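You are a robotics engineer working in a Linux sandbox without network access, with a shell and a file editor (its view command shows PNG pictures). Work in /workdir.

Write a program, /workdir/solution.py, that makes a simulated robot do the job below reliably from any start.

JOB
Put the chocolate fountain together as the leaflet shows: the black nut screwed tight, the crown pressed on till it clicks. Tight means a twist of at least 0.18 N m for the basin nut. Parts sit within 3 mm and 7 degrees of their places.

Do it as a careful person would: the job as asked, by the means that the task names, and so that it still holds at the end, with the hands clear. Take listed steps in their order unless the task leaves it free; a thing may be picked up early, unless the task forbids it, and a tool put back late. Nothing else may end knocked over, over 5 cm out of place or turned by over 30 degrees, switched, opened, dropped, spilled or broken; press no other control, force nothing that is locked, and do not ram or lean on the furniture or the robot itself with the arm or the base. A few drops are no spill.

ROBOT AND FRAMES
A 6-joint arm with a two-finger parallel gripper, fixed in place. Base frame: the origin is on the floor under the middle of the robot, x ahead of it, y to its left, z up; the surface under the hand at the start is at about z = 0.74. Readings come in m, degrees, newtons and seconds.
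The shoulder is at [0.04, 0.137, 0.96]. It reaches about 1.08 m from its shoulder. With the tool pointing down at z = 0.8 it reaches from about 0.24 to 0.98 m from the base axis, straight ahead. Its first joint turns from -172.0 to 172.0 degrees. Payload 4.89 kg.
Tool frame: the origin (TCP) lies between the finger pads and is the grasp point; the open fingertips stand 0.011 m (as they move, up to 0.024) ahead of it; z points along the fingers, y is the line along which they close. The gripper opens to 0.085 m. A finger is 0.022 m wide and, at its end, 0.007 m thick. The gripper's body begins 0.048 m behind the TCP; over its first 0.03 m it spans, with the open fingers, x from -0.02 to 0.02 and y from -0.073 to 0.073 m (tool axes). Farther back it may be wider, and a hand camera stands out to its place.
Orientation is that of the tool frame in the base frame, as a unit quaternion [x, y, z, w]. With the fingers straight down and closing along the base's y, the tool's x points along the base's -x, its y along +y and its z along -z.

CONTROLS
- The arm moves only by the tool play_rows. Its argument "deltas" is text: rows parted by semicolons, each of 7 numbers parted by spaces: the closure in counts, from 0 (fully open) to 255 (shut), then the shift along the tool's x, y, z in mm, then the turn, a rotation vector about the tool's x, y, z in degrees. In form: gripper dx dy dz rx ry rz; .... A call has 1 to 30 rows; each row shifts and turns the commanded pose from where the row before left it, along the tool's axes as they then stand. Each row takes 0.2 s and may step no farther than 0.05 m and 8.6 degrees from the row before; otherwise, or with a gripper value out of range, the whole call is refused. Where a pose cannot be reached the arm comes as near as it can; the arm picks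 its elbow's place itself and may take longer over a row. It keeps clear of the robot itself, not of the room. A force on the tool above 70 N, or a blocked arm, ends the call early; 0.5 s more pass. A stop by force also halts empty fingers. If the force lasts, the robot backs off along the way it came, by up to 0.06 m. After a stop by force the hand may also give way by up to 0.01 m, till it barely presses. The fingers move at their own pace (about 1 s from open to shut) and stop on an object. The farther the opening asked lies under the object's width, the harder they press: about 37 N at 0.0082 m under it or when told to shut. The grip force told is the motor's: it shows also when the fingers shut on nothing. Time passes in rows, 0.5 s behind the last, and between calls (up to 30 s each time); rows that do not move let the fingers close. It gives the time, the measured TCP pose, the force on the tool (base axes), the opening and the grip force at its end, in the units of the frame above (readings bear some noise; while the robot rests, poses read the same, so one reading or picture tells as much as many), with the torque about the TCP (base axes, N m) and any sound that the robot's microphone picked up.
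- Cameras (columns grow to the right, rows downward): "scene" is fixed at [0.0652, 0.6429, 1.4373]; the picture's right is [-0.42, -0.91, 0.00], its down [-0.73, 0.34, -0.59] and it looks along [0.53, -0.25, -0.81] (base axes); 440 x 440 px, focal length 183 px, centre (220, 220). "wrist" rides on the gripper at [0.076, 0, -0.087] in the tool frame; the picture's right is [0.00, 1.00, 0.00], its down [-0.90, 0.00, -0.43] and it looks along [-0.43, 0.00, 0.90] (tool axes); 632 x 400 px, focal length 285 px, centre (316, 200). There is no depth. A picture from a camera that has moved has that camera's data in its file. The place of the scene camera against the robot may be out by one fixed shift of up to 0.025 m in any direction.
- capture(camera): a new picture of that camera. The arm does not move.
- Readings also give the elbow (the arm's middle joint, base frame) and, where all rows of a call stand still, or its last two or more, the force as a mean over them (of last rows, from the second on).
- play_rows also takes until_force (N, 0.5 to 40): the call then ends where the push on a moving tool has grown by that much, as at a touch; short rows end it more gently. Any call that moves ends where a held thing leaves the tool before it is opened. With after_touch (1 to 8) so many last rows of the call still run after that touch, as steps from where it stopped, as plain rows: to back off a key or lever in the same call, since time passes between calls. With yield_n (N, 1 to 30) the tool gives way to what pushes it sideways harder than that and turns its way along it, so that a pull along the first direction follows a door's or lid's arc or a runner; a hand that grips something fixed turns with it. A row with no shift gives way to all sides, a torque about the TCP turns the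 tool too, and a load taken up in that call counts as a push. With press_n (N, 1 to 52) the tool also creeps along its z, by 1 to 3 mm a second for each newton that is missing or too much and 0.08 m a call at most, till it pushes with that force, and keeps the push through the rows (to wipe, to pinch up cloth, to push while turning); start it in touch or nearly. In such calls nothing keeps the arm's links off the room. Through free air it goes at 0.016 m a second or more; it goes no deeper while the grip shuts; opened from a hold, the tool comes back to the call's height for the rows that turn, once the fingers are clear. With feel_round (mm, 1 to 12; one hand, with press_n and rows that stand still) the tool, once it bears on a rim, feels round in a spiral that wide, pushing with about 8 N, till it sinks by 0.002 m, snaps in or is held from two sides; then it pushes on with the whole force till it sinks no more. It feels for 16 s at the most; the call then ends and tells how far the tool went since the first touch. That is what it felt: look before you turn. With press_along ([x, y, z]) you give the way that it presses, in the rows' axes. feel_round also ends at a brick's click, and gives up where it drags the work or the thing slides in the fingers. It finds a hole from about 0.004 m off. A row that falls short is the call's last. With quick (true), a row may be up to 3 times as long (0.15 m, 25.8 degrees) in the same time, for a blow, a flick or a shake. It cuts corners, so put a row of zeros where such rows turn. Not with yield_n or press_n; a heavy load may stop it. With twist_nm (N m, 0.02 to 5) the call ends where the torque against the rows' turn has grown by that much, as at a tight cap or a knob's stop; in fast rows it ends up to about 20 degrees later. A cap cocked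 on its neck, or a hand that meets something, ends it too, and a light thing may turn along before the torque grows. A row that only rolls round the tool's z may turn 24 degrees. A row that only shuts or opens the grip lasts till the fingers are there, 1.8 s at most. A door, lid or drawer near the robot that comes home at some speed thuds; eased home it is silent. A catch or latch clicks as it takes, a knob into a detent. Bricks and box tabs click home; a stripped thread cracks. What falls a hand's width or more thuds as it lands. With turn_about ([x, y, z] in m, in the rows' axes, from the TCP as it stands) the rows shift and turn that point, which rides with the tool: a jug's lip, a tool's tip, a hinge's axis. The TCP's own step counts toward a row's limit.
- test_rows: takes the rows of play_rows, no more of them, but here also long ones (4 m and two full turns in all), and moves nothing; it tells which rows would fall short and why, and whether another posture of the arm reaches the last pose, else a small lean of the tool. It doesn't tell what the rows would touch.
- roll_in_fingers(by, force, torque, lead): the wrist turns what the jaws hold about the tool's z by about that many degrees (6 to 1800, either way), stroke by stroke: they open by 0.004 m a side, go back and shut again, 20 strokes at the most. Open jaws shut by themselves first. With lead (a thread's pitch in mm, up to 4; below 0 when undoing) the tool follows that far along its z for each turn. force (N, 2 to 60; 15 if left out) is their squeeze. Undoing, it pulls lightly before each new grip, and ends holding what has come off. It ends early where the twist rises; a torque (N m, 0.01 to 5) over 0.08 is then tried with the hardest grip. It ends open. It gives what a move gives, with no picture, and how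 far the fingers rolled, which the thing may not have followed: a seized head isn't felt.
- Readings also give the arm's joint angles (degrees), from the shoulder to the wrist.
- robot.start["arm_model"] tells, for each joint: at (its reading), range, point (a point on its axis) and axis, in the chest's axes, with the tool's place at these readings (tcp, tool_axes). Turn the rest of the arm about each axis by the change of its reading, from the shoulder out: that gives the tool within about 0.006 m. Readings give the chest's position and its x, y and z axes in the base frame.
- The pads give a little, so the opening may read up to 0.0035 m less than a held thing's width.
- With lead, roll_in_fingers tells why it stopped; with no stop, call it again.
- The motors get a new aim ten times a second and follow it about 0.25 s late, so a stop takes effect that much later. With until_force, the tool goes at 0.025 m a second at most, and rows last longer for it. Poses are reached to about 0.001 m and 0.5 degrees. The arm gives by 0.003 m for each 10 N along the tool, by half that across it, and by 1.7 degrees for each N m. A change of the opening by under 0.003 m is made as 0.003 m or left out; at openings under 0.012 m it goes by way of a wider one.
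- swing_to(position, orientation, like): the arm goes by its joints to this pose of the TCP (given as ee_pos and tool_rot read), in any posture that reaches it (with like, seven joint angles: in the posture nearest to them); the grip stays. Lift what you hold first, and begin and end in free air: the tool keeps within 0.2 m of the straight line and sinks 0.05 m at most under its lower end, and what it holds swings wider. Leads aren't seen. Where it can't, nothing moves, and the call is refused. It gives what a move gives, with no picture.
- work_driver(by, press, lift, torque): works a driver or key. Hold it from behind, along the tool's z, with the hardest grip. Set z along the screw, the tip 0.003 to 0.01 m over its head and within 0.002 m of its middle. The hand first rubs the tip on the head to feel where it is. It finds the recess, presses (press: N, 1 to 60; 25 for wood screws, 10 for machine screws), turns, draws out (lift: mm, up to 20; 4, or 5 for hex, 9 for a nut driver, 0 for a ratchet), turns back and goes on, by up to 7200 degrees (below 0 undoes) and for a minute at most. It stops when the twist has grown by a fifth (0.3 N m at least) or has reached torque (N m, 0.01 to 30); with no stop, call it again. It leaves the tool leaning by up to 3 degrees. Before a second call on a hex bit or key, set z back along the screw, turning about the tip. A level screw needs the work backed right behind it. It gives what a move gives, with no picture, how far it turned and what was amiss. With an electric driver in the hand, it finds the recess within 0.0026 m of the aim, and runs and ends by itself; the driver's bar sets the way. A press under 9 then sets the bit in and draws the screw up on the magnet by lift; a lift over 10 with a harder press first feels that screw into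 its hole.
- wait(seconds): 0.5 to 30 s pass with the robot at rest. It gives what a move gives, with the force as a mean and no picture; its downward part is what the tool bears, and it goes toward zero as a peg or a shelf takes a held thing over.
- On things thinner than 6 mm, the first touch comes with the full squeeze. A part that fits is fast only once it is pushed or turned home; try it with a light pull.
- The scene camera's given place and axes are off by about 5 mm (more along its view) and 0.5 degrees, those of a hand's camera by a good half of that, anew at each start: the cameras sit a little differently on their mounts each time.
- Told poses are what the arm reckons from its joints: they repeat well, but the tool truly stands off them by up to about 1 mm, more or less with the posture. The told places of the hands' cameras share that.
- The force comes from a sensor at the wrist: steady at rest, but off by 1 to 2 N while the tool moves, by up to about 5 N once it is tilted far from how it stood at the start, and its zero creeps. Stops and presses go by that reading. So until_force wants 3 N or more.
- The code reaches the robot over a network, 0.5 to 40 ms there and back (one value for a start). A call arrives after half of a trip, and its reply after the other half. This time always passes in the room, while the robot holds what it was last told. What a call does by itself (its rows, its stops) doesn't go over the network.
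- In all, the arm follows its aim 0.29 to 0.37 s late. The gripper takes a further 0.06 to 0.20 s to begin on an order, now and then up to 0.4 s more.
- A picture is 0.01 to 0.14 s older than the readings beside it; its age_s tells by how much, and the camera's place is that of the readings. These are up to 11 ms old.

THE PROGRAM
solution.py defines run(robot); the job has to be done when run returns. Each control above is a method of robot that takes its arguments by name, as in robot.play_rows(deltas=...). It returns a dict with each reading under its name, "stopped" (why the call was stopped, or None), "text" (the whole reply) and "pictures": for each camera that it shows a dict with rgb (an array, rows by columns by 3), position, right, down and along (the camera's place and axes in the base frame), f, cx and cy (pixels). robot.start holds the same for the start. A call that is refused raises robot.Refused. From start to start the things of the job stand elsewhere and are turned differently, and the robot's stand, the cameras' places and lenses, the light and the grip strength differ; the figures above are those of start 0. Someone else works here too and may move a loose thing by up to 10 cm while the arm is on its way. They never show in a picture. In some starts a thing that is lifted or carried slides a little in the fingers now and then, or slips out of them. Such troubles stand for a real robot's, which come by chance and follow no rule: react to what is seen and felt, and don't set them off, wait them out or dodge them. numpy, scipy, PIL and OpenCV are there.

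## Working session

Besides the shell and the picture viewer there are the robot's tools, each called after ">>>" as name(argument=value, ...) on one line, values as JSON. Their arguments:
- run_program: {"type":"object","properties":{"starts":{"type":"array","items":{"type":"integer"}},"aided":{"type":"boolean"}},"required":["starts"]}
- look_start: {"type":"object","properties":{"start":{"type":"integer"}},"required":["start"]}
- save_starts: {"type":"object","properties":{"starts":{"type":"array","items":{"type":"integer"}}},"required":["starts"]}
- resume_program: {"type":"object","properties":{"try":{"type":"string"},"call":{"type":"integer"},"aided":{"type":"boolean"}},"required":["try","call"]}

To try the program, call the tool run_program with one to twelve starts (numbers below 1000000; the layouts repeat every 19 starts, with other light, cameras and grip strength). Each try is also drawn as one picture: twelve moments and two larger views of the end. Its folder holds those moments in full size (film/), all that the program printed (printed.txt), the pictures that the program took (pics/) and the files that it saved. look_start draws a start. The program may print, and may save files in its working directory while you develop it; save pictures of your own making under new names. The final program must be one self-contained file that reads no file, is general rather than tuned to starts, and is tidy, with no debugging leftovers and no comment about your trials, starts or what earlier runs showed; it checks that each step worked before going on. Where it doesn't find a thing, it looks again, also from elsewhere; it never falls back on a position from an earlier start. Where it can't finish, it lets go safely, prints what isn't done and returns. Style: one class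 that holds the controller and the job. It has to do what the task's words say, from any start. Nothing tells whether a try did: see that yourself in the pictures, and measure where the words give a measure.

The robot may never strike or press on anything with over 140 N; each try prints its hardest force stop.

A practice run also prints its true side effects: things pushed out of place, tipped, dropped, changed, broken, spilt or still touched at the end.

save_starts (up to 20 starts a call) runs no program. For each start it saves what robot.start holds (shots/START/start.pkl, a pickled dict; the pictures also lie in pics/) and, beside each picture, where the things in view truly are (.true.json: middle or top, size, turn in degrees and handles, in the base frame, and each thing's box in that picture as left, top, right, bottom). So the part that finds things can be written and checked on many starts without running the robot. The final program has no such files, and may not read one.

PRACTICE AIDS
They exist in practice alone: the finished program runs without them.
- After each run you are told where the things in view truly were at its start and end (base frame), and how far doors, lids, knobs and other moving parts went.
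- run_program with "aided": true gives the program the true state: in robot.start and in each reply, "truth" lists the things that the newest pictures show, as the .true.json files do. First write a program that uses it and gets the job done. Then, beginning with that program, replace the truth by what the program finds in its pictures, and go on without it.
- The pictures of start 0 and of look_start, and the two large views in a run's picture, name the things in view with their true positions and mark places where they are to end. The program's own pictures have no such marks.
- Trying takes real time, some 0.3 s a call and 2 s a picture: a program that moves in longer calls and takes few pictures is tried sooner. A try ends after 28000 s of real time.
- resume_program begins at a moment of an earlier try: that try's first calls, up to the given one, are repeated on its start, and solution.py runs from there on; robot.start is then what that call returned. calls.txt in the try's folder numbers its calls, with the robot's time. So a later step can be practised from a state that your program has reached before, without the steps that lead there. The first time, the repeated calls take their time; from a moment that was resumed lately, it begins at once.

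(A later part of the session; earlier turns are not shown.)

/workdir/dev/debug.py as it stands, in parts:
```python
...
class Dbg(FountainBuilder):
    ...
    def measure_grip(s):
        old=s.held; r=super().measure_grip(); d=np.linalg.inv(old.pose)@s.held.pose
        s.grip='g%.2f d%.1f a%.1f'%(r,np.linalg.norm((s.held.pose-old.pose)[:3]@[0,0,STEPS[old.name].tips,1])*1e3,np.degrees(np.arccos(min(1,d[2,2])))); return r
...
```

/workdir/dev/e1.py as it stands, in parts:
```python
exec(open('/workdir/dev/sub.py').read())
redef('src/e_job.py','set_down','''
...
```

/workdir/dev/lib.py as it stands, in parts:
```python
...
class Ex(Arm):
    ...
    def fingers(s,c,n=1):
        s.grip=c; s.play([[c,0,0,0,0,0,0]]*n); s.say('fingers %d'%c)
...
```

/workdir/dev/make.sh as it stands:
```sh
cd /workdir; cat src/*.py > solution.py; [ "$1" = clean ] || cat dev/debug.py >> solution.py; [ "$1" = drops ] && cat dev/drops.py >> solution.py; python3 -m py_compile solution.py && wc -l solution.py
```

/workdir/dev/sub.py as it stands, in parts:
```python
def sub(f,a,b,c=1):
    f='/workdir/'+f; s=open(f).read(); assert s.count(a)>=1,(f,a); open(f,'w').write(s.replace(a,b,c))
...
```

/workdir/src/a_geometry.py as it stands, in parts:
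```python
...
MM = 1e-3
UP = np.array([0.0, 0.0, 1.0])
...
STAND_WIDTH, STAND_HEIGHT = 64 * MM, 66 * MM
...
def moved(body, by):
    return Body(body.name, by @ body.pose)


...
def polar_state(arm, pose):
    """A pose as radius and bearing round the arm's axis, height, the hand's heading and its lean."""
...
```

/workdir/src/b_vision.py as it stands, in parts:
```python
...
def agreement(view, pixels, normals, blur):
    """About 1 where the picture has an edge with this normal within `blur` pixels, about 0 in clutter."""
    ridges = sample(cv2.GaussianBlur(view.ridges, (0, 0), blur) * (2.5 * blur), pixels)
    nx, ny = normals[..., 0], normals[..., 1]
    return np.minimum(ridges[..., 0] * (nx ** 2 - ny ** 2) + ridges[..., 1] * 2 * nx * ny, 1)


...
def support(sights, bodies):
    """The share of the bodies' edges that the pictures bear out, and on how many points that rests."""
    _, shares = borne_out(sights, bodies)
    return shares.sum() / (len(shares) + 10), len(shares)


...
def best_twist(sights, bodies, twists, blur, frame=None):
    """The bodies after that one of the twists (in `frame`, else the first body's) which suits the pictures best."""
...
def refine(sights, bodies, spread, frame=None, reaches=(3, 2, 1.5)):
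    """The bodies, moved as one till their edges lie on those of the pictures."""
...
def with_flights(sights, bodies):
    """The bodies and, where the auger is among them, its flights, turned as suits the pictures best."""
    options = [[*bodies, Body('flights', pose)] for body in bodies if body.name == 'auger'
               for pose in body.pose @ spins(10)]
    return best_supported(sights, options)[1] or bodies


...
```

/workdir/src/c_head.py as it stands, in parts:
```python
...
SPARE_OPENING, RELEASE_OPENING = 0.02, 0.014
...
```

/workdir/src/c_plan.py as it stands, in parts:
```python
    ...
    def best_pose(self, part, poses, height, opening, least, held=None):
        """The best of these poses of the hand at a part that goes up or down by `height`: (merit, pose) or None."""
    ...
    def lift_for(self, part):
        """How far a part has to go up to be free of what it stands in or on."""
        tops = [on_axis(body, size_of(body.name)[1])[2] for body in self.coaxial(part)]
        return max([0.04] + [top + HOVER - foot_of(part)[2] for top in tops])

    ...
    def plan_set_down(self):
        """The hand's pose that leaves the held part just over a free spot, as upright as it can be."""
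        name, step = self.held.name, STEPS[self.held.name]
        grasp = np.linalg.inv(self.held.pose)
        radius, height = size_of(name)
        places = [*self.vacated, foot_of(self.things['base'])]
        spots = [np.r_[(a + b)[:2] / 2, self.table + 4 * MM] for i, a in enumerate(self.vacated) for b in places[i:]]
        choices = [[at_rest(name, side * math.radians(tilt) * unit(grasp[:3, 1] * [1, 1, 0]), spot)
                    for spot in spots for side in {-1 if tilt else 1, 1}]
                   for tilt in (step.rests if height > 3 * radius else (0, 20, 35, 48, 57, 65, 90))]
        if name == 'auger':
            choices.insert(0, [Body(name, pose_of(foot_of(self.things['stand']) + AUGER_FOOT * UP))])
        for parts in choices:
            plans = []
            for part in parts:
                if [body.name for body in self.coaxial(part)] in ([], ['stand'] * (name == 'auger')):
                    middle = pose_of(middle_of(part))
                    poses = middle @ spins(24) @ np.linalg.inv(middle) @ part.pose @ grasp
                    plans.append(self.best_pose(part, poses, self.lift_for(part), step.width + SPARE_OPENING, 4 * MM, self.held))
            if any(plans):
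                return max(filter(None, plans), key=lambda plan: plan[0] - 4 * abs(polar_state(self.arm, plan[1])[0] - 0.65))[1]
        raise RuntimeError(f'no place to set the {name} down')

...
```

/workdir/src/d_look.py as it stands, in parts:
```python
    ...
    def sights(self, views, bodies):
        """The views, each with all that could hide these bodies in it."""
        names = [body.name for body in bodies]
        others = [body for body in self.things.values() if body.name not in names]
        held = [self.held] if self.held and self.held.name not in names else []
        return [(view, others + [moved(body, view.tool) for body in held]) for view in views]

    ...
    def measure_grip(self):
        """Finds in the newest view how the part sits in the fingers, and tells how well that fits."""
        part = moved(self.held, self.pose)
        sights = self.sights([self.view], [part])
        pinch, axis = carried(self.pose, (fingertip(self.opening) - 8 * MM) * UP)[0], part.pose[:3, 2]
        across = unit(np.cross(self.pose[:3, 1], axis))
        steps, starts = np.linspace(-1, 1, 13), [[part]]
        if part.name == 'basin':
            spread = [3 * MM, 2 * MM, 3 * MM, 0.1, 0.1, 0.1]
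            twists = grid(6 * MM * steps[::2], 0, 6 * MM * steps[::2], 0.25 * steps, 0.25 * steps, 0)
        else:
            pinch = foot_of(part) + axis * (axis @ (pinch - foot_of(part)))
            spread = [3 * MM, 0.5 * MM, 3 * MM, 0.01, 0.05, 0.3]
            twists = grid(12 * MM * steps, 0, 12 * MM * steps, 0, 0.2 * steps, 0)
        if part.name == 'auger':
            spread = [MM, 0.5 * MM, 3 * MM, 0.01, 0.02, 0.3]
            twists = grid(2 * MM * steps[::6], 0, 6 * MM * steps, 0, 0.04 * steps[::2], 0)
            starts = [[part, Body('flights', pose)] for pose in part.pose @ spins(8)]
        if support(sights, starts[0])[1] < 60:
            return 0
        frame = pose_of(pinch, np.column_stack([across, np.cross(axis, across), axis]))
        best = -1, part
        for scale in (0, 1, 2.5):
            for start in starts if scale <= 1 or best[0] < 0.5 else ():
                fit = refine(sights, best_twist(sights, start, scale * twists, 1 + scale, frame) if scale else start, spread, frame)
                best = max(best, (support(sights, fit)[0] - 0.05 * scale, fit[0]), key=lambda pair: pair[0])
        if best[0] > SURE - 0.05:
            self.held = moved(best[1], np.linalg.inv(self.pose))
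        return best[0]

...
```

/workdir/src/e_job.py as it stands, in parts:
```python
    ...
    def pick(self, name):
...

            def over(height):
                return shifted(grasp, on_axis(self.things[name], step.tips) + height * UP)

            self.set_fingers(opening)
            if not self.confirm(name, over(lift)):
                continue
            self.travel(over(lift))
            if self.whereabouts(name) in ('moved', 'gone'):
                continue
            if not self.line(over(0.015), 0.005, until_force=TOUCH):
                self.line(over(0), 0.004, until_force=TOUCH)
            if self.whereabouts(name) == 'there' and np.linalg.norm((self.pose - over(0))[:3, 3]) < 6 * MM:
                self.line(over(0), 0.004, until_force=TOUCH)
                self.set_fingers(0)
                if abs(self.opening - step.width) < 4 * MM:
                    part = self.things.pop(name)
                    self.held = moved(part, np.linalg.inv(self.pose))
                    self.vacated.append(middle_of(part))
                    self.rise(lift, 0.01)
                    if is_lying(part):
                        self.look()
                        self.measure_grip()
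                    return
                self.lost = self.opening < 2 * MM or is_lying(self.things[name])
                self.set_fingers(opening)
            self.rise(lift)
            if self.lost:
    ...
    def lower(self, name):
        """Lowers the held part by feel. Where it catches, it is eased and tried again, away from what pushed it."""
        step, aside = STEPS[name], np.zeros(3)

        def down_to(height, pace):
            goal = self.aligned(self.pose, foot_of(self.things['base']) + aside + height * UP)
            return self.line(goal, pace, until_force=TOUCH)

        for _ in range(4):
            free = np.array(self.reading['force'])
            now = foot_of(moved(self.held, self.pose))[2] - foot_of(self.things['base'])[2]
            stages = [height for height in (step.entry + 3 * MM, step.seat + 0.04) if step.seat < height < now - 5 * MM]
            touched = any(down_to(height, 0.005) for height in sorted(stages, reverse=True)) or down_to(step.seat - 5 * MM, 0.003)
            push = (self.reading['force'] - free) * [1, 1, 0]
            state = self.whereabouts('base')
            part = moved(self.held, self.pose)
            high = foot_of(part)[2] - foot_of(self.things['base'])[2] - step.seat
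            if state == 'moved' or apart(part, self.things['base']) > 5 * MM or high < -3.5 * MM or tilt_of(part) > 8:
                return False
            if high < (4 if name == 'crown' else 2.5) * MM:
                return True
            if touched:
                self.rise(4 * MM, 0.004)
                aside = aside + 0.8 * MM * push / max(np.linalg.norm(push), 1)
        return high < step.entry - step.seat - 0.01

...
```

View /workdir/dev/m.png

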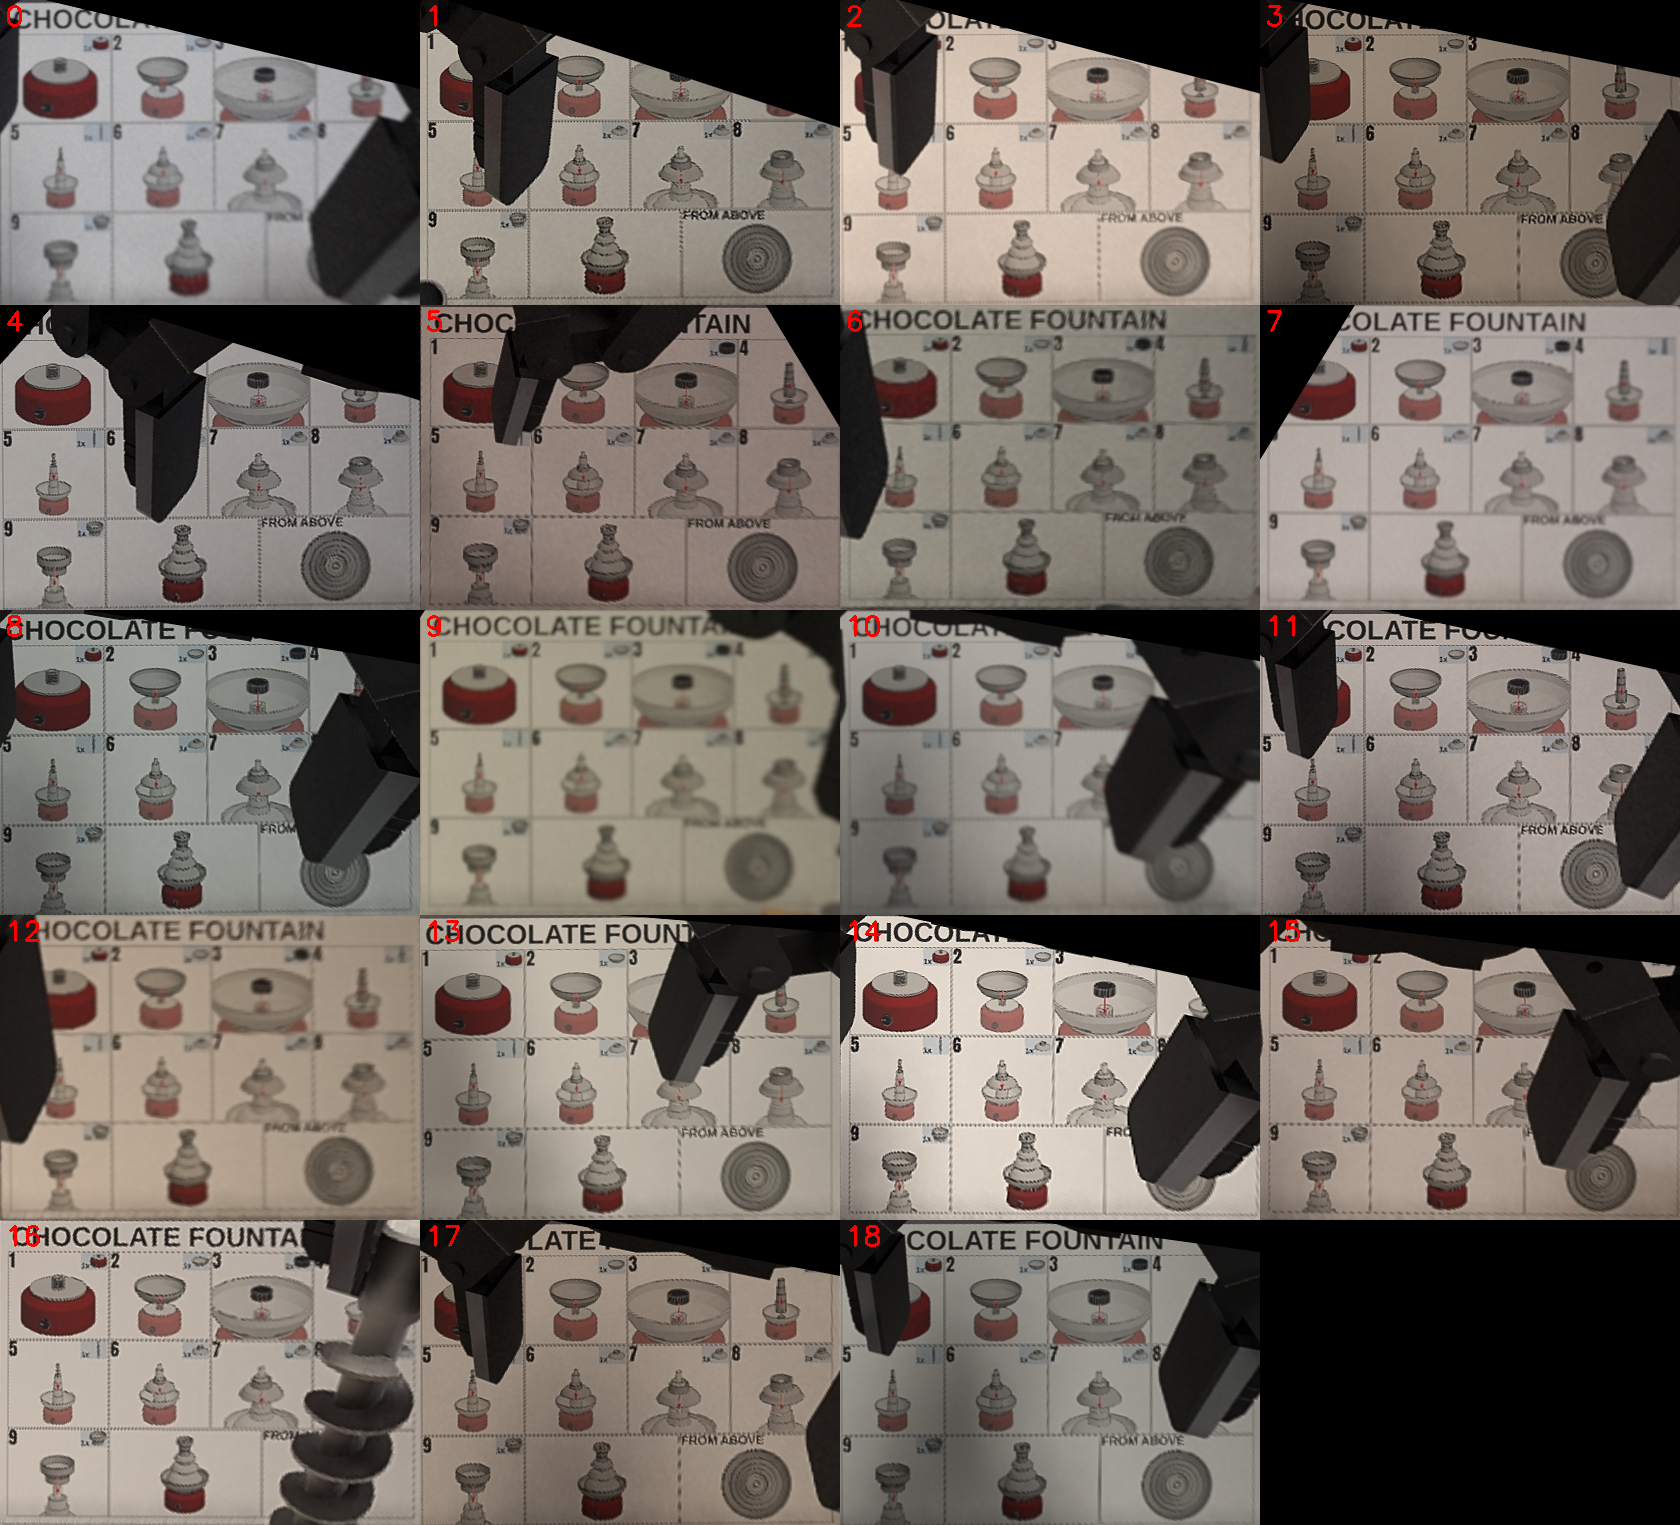

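```bash
cd /workdir; awk 'length>120 {print FILENAME":"FNR": "length": "$0}' src/*.py; cat src/*.py > /tmp/all.py; python3 - <<'EOF'
import ast,collections,re
s=open('/tmp/all.py').read(); t=ast.parse(s)
names=[n.name for n in ast.walk(t) if isinstance(n,ast.FunctionDef)]+[x.id for n in t.body if isinstance(n,ast.Assign) for tt in n.targets for x in ast.walk(tt) if isinstance(x,ast.Name)]
for n in names:
    if len(re.findall(r'\b'+n+r'\b',s))<2: print('unused',n)
for a in set(re.findall(r'self\.(\w+)',s)):
    if len(re.findall(r'\b'+a+r'\b',s))<2: print('attr',a)
EOF
python3 -m pyflakes /tmp/all.py 2>&1 | head
```

```text
src/a_geometry.py:202: 130:         gaps = np.abs(offset @ body.pose[:3, :3] - STAND_HEIGHT / 2 * UP) - np.array([STAND_WIDTH, STAND_WIDTH, STAND_HEIGHT]) / 2
src/b_vision.py:214: 122:         found.append((points, np.where(near, agreement(view, pixels, normals, 1.8), agreement(view, pixels, normals, 1))))
src/b_vision.py:377: 122:     """The longest straight edges on a level plane, each as the heading of its normal and its distance from the origin."""
src/c_plan.py:92: 129:                     plans.append(self.best_pose(part, poses, self.lift_for(part), step.width + SPARE_OPENING, 4 * MM, self.held))
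src/c_plan.py:94: 128:                 return max(filter(None, plans), key=lambda plan: plan[0] - 4 * abs(polar_state(self.arm, plan[1])[0] - 0.65))[1]
src/d_look.py:196: 132:                 fit = refine(sights, best_twist(sights, start, scale * twists, 1 + scale, frame) if scale else start, spread, frame)
src/e_job.py:97: 130:             touched = any(down_to(height, 0.005) for height in sorted(stages, reverse=True)) or down_to(step.seat - 5 * MM, 0.003)
unused __init__
python3.13: No module named pyflakes
```

```bash
cd /workdir; cat > /tmp/e2.py <<'EOF'
exec(open('/workdir/dev/sub.py').read())
sub('src/a_geometry.py','''        gaps = np.abs(offset @ body.pose[:3, :3] - STAND_HEIGHT / 2 * UP) - np.array([STAND_WIDTH, STAND_WIDTH, STAND_HEIGHT]) / 2
''','''        half = np.array([STAND_WIDTH, STAND_WIDTH, STAND_HEIGHT]) / 2
        gaps = np.abs(offset @ body.pose[:3, :3] - half * UP) - half
''')
sub('src/b_vision.py','''        found.append((points, np.where(near, agreement(view, pixels, normals, 1.8), agreement(view, pixels, normals, 1))))
''','''        loosely, closely = (agreement(view, pixels, normals, blur) for blur in (1.8, 1))
        found.append((points, np.where(near, loosely, closely)))
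''')
sub('src/b_vision.py','each as the heading of its normal and its distance from the origin','each as its normal\'s heading and its distance from the origin')
sub('src/c_plan.py','''                    plans.append(self.best_pose(part, poses, self.lift_for(part), step.width + SPARE_OPENING, 4 * MM, self.held))
            if any(plans):
                return max(filter(None, plans), key=lambda plan: plan[0] - 4 * abs(polar_state(self.arm, plan[1])[0] - 0.65))[1]
''','''                    plans.append(self.best_pose(part, poses, self.lift_for(part), opening, 4 * MM, self.held))
            if any(plans):
                return max(filter(None, plans),
                           key=lambda plan: plan[0] - 4 * abs(polar_state(self.arm, plan[1])[0] - 0.65))[1]
''')
sub('src/c_plan.py','''        grasp = np.linalg.inv(self.held.pose)
        radius, height''','''        grasp, opening = np.linalg.inv(self.held.pose), step.width + SPARE_OPENING
        radius, height''')
sub('src/d_look.py','''                fit = refine(sights, best_twist(sights, start, scale * twists, 1 + scale, frame) if scale else start, spread, frame)
''','''                rough = best_twist(sights, start, scale * twists, 1 + scale, frame) if scale else start
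                fit = refine(sights, rough, spread, frame)
''')
sub('src/d_look.py','"""Finds in the newest view how the part sits in the fingers, and tells how well that fits."""','"""Finds in the newest view how the part sits in the fingers."""')
sub('src/d_look.py','''< 60:
            return 0
''','''< 60:
            return
''')
sub('src/d_look.py','''np.linalg.inv(self.pose))
        return best[0]
''','''np.linalg.inv(self.pose))
''')
sub('src/e_job.py','''            stages = [height for height in (step.entry + 3 * MM, step.seat + 0.04) if step.seat < height < now - 5 * MM]
            touched = any(down_to(height, 0.005) for height in sorted(stages, reverse=True)) or down_to(step.seat - 5 * MM, 0.003)
''','''            stages = sorted([step.entry + 3 * MM, step.seat + 0.04], reverse=True)
            touched = (any(down_to(height, 0.005) for height in stages if step.seat < height < now - 5 * MM)
                       or down_to(step.seat - 5 * MM, 0.003))
''')
sub('dev/debug.py','''old=s.held; r=super().measure_grip(); d=''','''old=s.held; super().measure_grip(); p=[moved(s.held,s.pose)]; p=with_flights(s.sights([s.view],p),p); r=support(s.sights([s.view],p),p)[0]; d=''')
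EOF
python3 /tmp/e2.py; bash dev/make.sh; awk 'length>120 {print FILENAME":"FNR": "length": "$0}' src/*.py
for f in runs/01[2-9]*/log.txt runs/02*/log.txt; do grep -B3 -m5 "left the tool" $f | grep -v "touch\|as was ask" | sed -e 's/whereabouts/w/' -e 's/  */ /g' | cut -c1-60 | tr '\n' '|' | sed "s#^#${f:5:12} #"; grep -q "left the tool" $f && echo; done
```

```text
1579 solution.py
013_start13/ at grasp -45 t 260.5 F [0.5, 1.1, 1.8] T [-0.11, -0.16, 0.06|shut t 263.9 F [0.5, 0.9, 1.8] T [-0.09, -0.15, 0.04] gap 0.| TRUE shut medium tier [100.5 147. ] tilt 0 [0.74, 0.777]|lifted t 265.3 [100.7 147.2 39.5] F [0.1, 0.8, 2.3] T [-0.09|FAILED no free way for the arm t 265.3 [100.7 147.2 39.5] F |
015_start0/l  locate large tier False | w p20 nut there 0.79/159 err[-0.4 -0.2 1.9] | put_on nut c53 t108| ! c54 stopped in row 4: the held thing left the tool; the c|
016_start0/l  w p126 small tier there 0.57/273 err[-0. 0.1 0.2] | w p127 small tier there 0.60/273 err[-0.1 0.4 0.2] | w p128 small tier there 0.67/303 err[0. 0.4 0.1] | ! c358 stopped in row 6: the held thing left the tool; the |
017_start3/l  w p13 basin there 0.87/398 err[-0.3 -0.1 1.2] | w p14 basin there 0.88/313 err[-0.1 -0.1 1.3] | put_on basin c33 t77| ! c34 stopped in row 8: the held thing left the tool; the c|--| w p54 medium tier there 0.82/337 err[ 0.1 -1. 1. ] | w p55 medium tier there 0.82/313 err[-0. -1.1 1. ] | w p56 medium tier there 0.69/314 err[ 0.2 -0.9 0.6] | ! c176 stopped in row 6: the held thing left the tool; the |
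017_start7/l  w p13 basin there 0.76/402 err[-0.1 0.4 -0.1] | w p14 basin there 0.83/307 err[-0.2 0.1 -0.2] | put_on basin c33 t81| ! c34 stopped in row 8: the held thing left the tool; the c|
018_start16/  w p65 crown there 0.84/301 err[ 0.2 -0.5 1.1] | w p66 crown there 0.83/301 err[ 0.2 -0.2 0.4] | w p67 crown there 0.91/371 err[-0. -0.2 0.5] | ! c209 stopped in row 5: the held thing left the tool; the |--| w p73 crown there 0.84/301 err[-0.2 -0. 0.5] | w p74 crown there 0.88/371 err[-0.3 -0.2 0.8] | put_on crown c233 t489| ! c234 stopped in row 5: the held thing left the tool; the |
018_start9/l  w p12 basin there 0.78/396 err[ 1. -0.1 0.1] | w p13 basin there 0.79/398 err[ 0.7 -0.5 0.3] | w p14 basin there 0.74/303 err[ 0.9 -0.2 0.5] | ! c33 stopped in row 6: the held thing left the tool; the c|--| w p48 large tier there 0.74/311 err[ 1. -0.6 -0.2] | w p49 large tier there 0.64/368 err[ 0.9 -1.2 0.2] | put_on large tier c152 t365| ! c153 stopped in row 5: the held thing left the tool; the |--| w p65 small tier there 0.74/301 err[ 0.2 -0.1 0.5] | w p66 small tier there 0.77/262 err[-0.1 0.3 0.5] | w p67 small tier there 0.79/295 err[-0.2 0.3 0.4] | ! c214 stopped in row 6: the held thing left the tool; the |--| w p70 small tier there 0.77/262 err[-0. 0. 0.5] | w p71 small tier there 0.79/295 err[-0.2 -0.2 0.4] | put_on small tier c229 t501| ! c230 stopped in row 5: the held thing left the tool; the |--| w p74 small tier there 0.77/263 err[ 0.9 -0.5 0.5] | w p75 small tier there 0.72/295 err[ 0.6 -0.4 0.4] | put_on small tier c245 t530| ! c246 stopped in row 5: the held thing left the tool; the |
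019_start10/  w p55 auger there 0.50/408 err[112.8 125. 147.9] | w p56 auger there 0.52/409 err[112.3 124.6 147.9] | w p57 auger there 0.63/637 err[112.2 124.8 148.6] | ! c174 stopped in row 1: the held thing left the tool; the |--| w p61 auger there 0.49/406 err[113.3 124.9 147.9] | w p62 auger there 0.49/407 err[112.6 124.7 147.9] | w p63 auger there 0.58/637 err[112.8 124.5 148.9] | ! c200 stopped in row 1: the held thing left the tool; the |--| w p76 auger there 0.48/406 err[112.5 125. 147.9] | w p77 auger there 0.50/411 err[112.5 125.1 148.9] | w p78 auger there 0.57/633 err[112.5 124.7 149. ] | ! c265 stopped in row 1: the held thing left the tool; the |--| w p82 auger there 0.49/406 err[113.2 125.1 147.9] | w p83 auger there 0.49/408 err[112.9 125. 147.9] | w p84 auger there 0.54/633 err[112.8 124.6 148.9] | ! c291 stopped in row 1: the held thing left the tool; the |--| w p88 auger there 0.50/408 err[112.5 125.4 147.9] | w p89 auger there 0.50/408 err[112.4 124.9 147.9] | w p90 auger there 0.59/639 err[112.8 125. 149. ] | ! c317 stopped in row 2: the held thing left the tool; the |
019_start16/  w p65 crown there 0.84/328 err[ 0.1 -0.2 -0.8] | w p66 crown there 0.89/407 err[-0. -0.1 -0.6] | put_on crown c206 t456| ! c207 stopped in row 12: the held thing left the tool; the|
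020_start0/l  w p13 basin there 0.78/396 err[-0.2 -0.2 0.4] | w p14 basin there 0.81/324 err[-0.4 -0.3 0.1] | put_on basin c33 t87| ! c34 stopped in row 4: the held thing left the tool; the c|--| w p24 nut there 0.74/153 err[-0.1 0.2 -0.8] | locate p25 large tier False | w p25 nut there 0.76/175 err[-0.3 -0.5 0.1] | ! c72 stopped in row 17: the held thing left the tool; the |
023_start13/  w p45 large tier there 0.80/307 err[-0.1 0.4 -0.7] | w p46 large tier there 0.79/309 err[ 0.1 0.5 -0.5] | w p47 large tier there 0.61/271 err[-0.8 0.1 -0.3] | ! c143 stopped in row 6: the held thing left the tool; the |
023_start3/l  w p13 basin there 0.87/402 err[-0.1 -0. 0.9] | w p14 basin there 0.89/317 err[ 0.1 -0.1 0.5] | put_on basin c33 t84| ! c34 stopped in row 12: the held thing left the tool; the |
023_start9/l  w p44 large tier there 0.72/309 err[ 1.1 -0.4 0.1] | w p45 large tier there 0.63/362 err[ 0.9 -1.1 0.2] | put_on large tier c137 t377| ! c138 stopped in row 4: the held thing left the tool; the |
```

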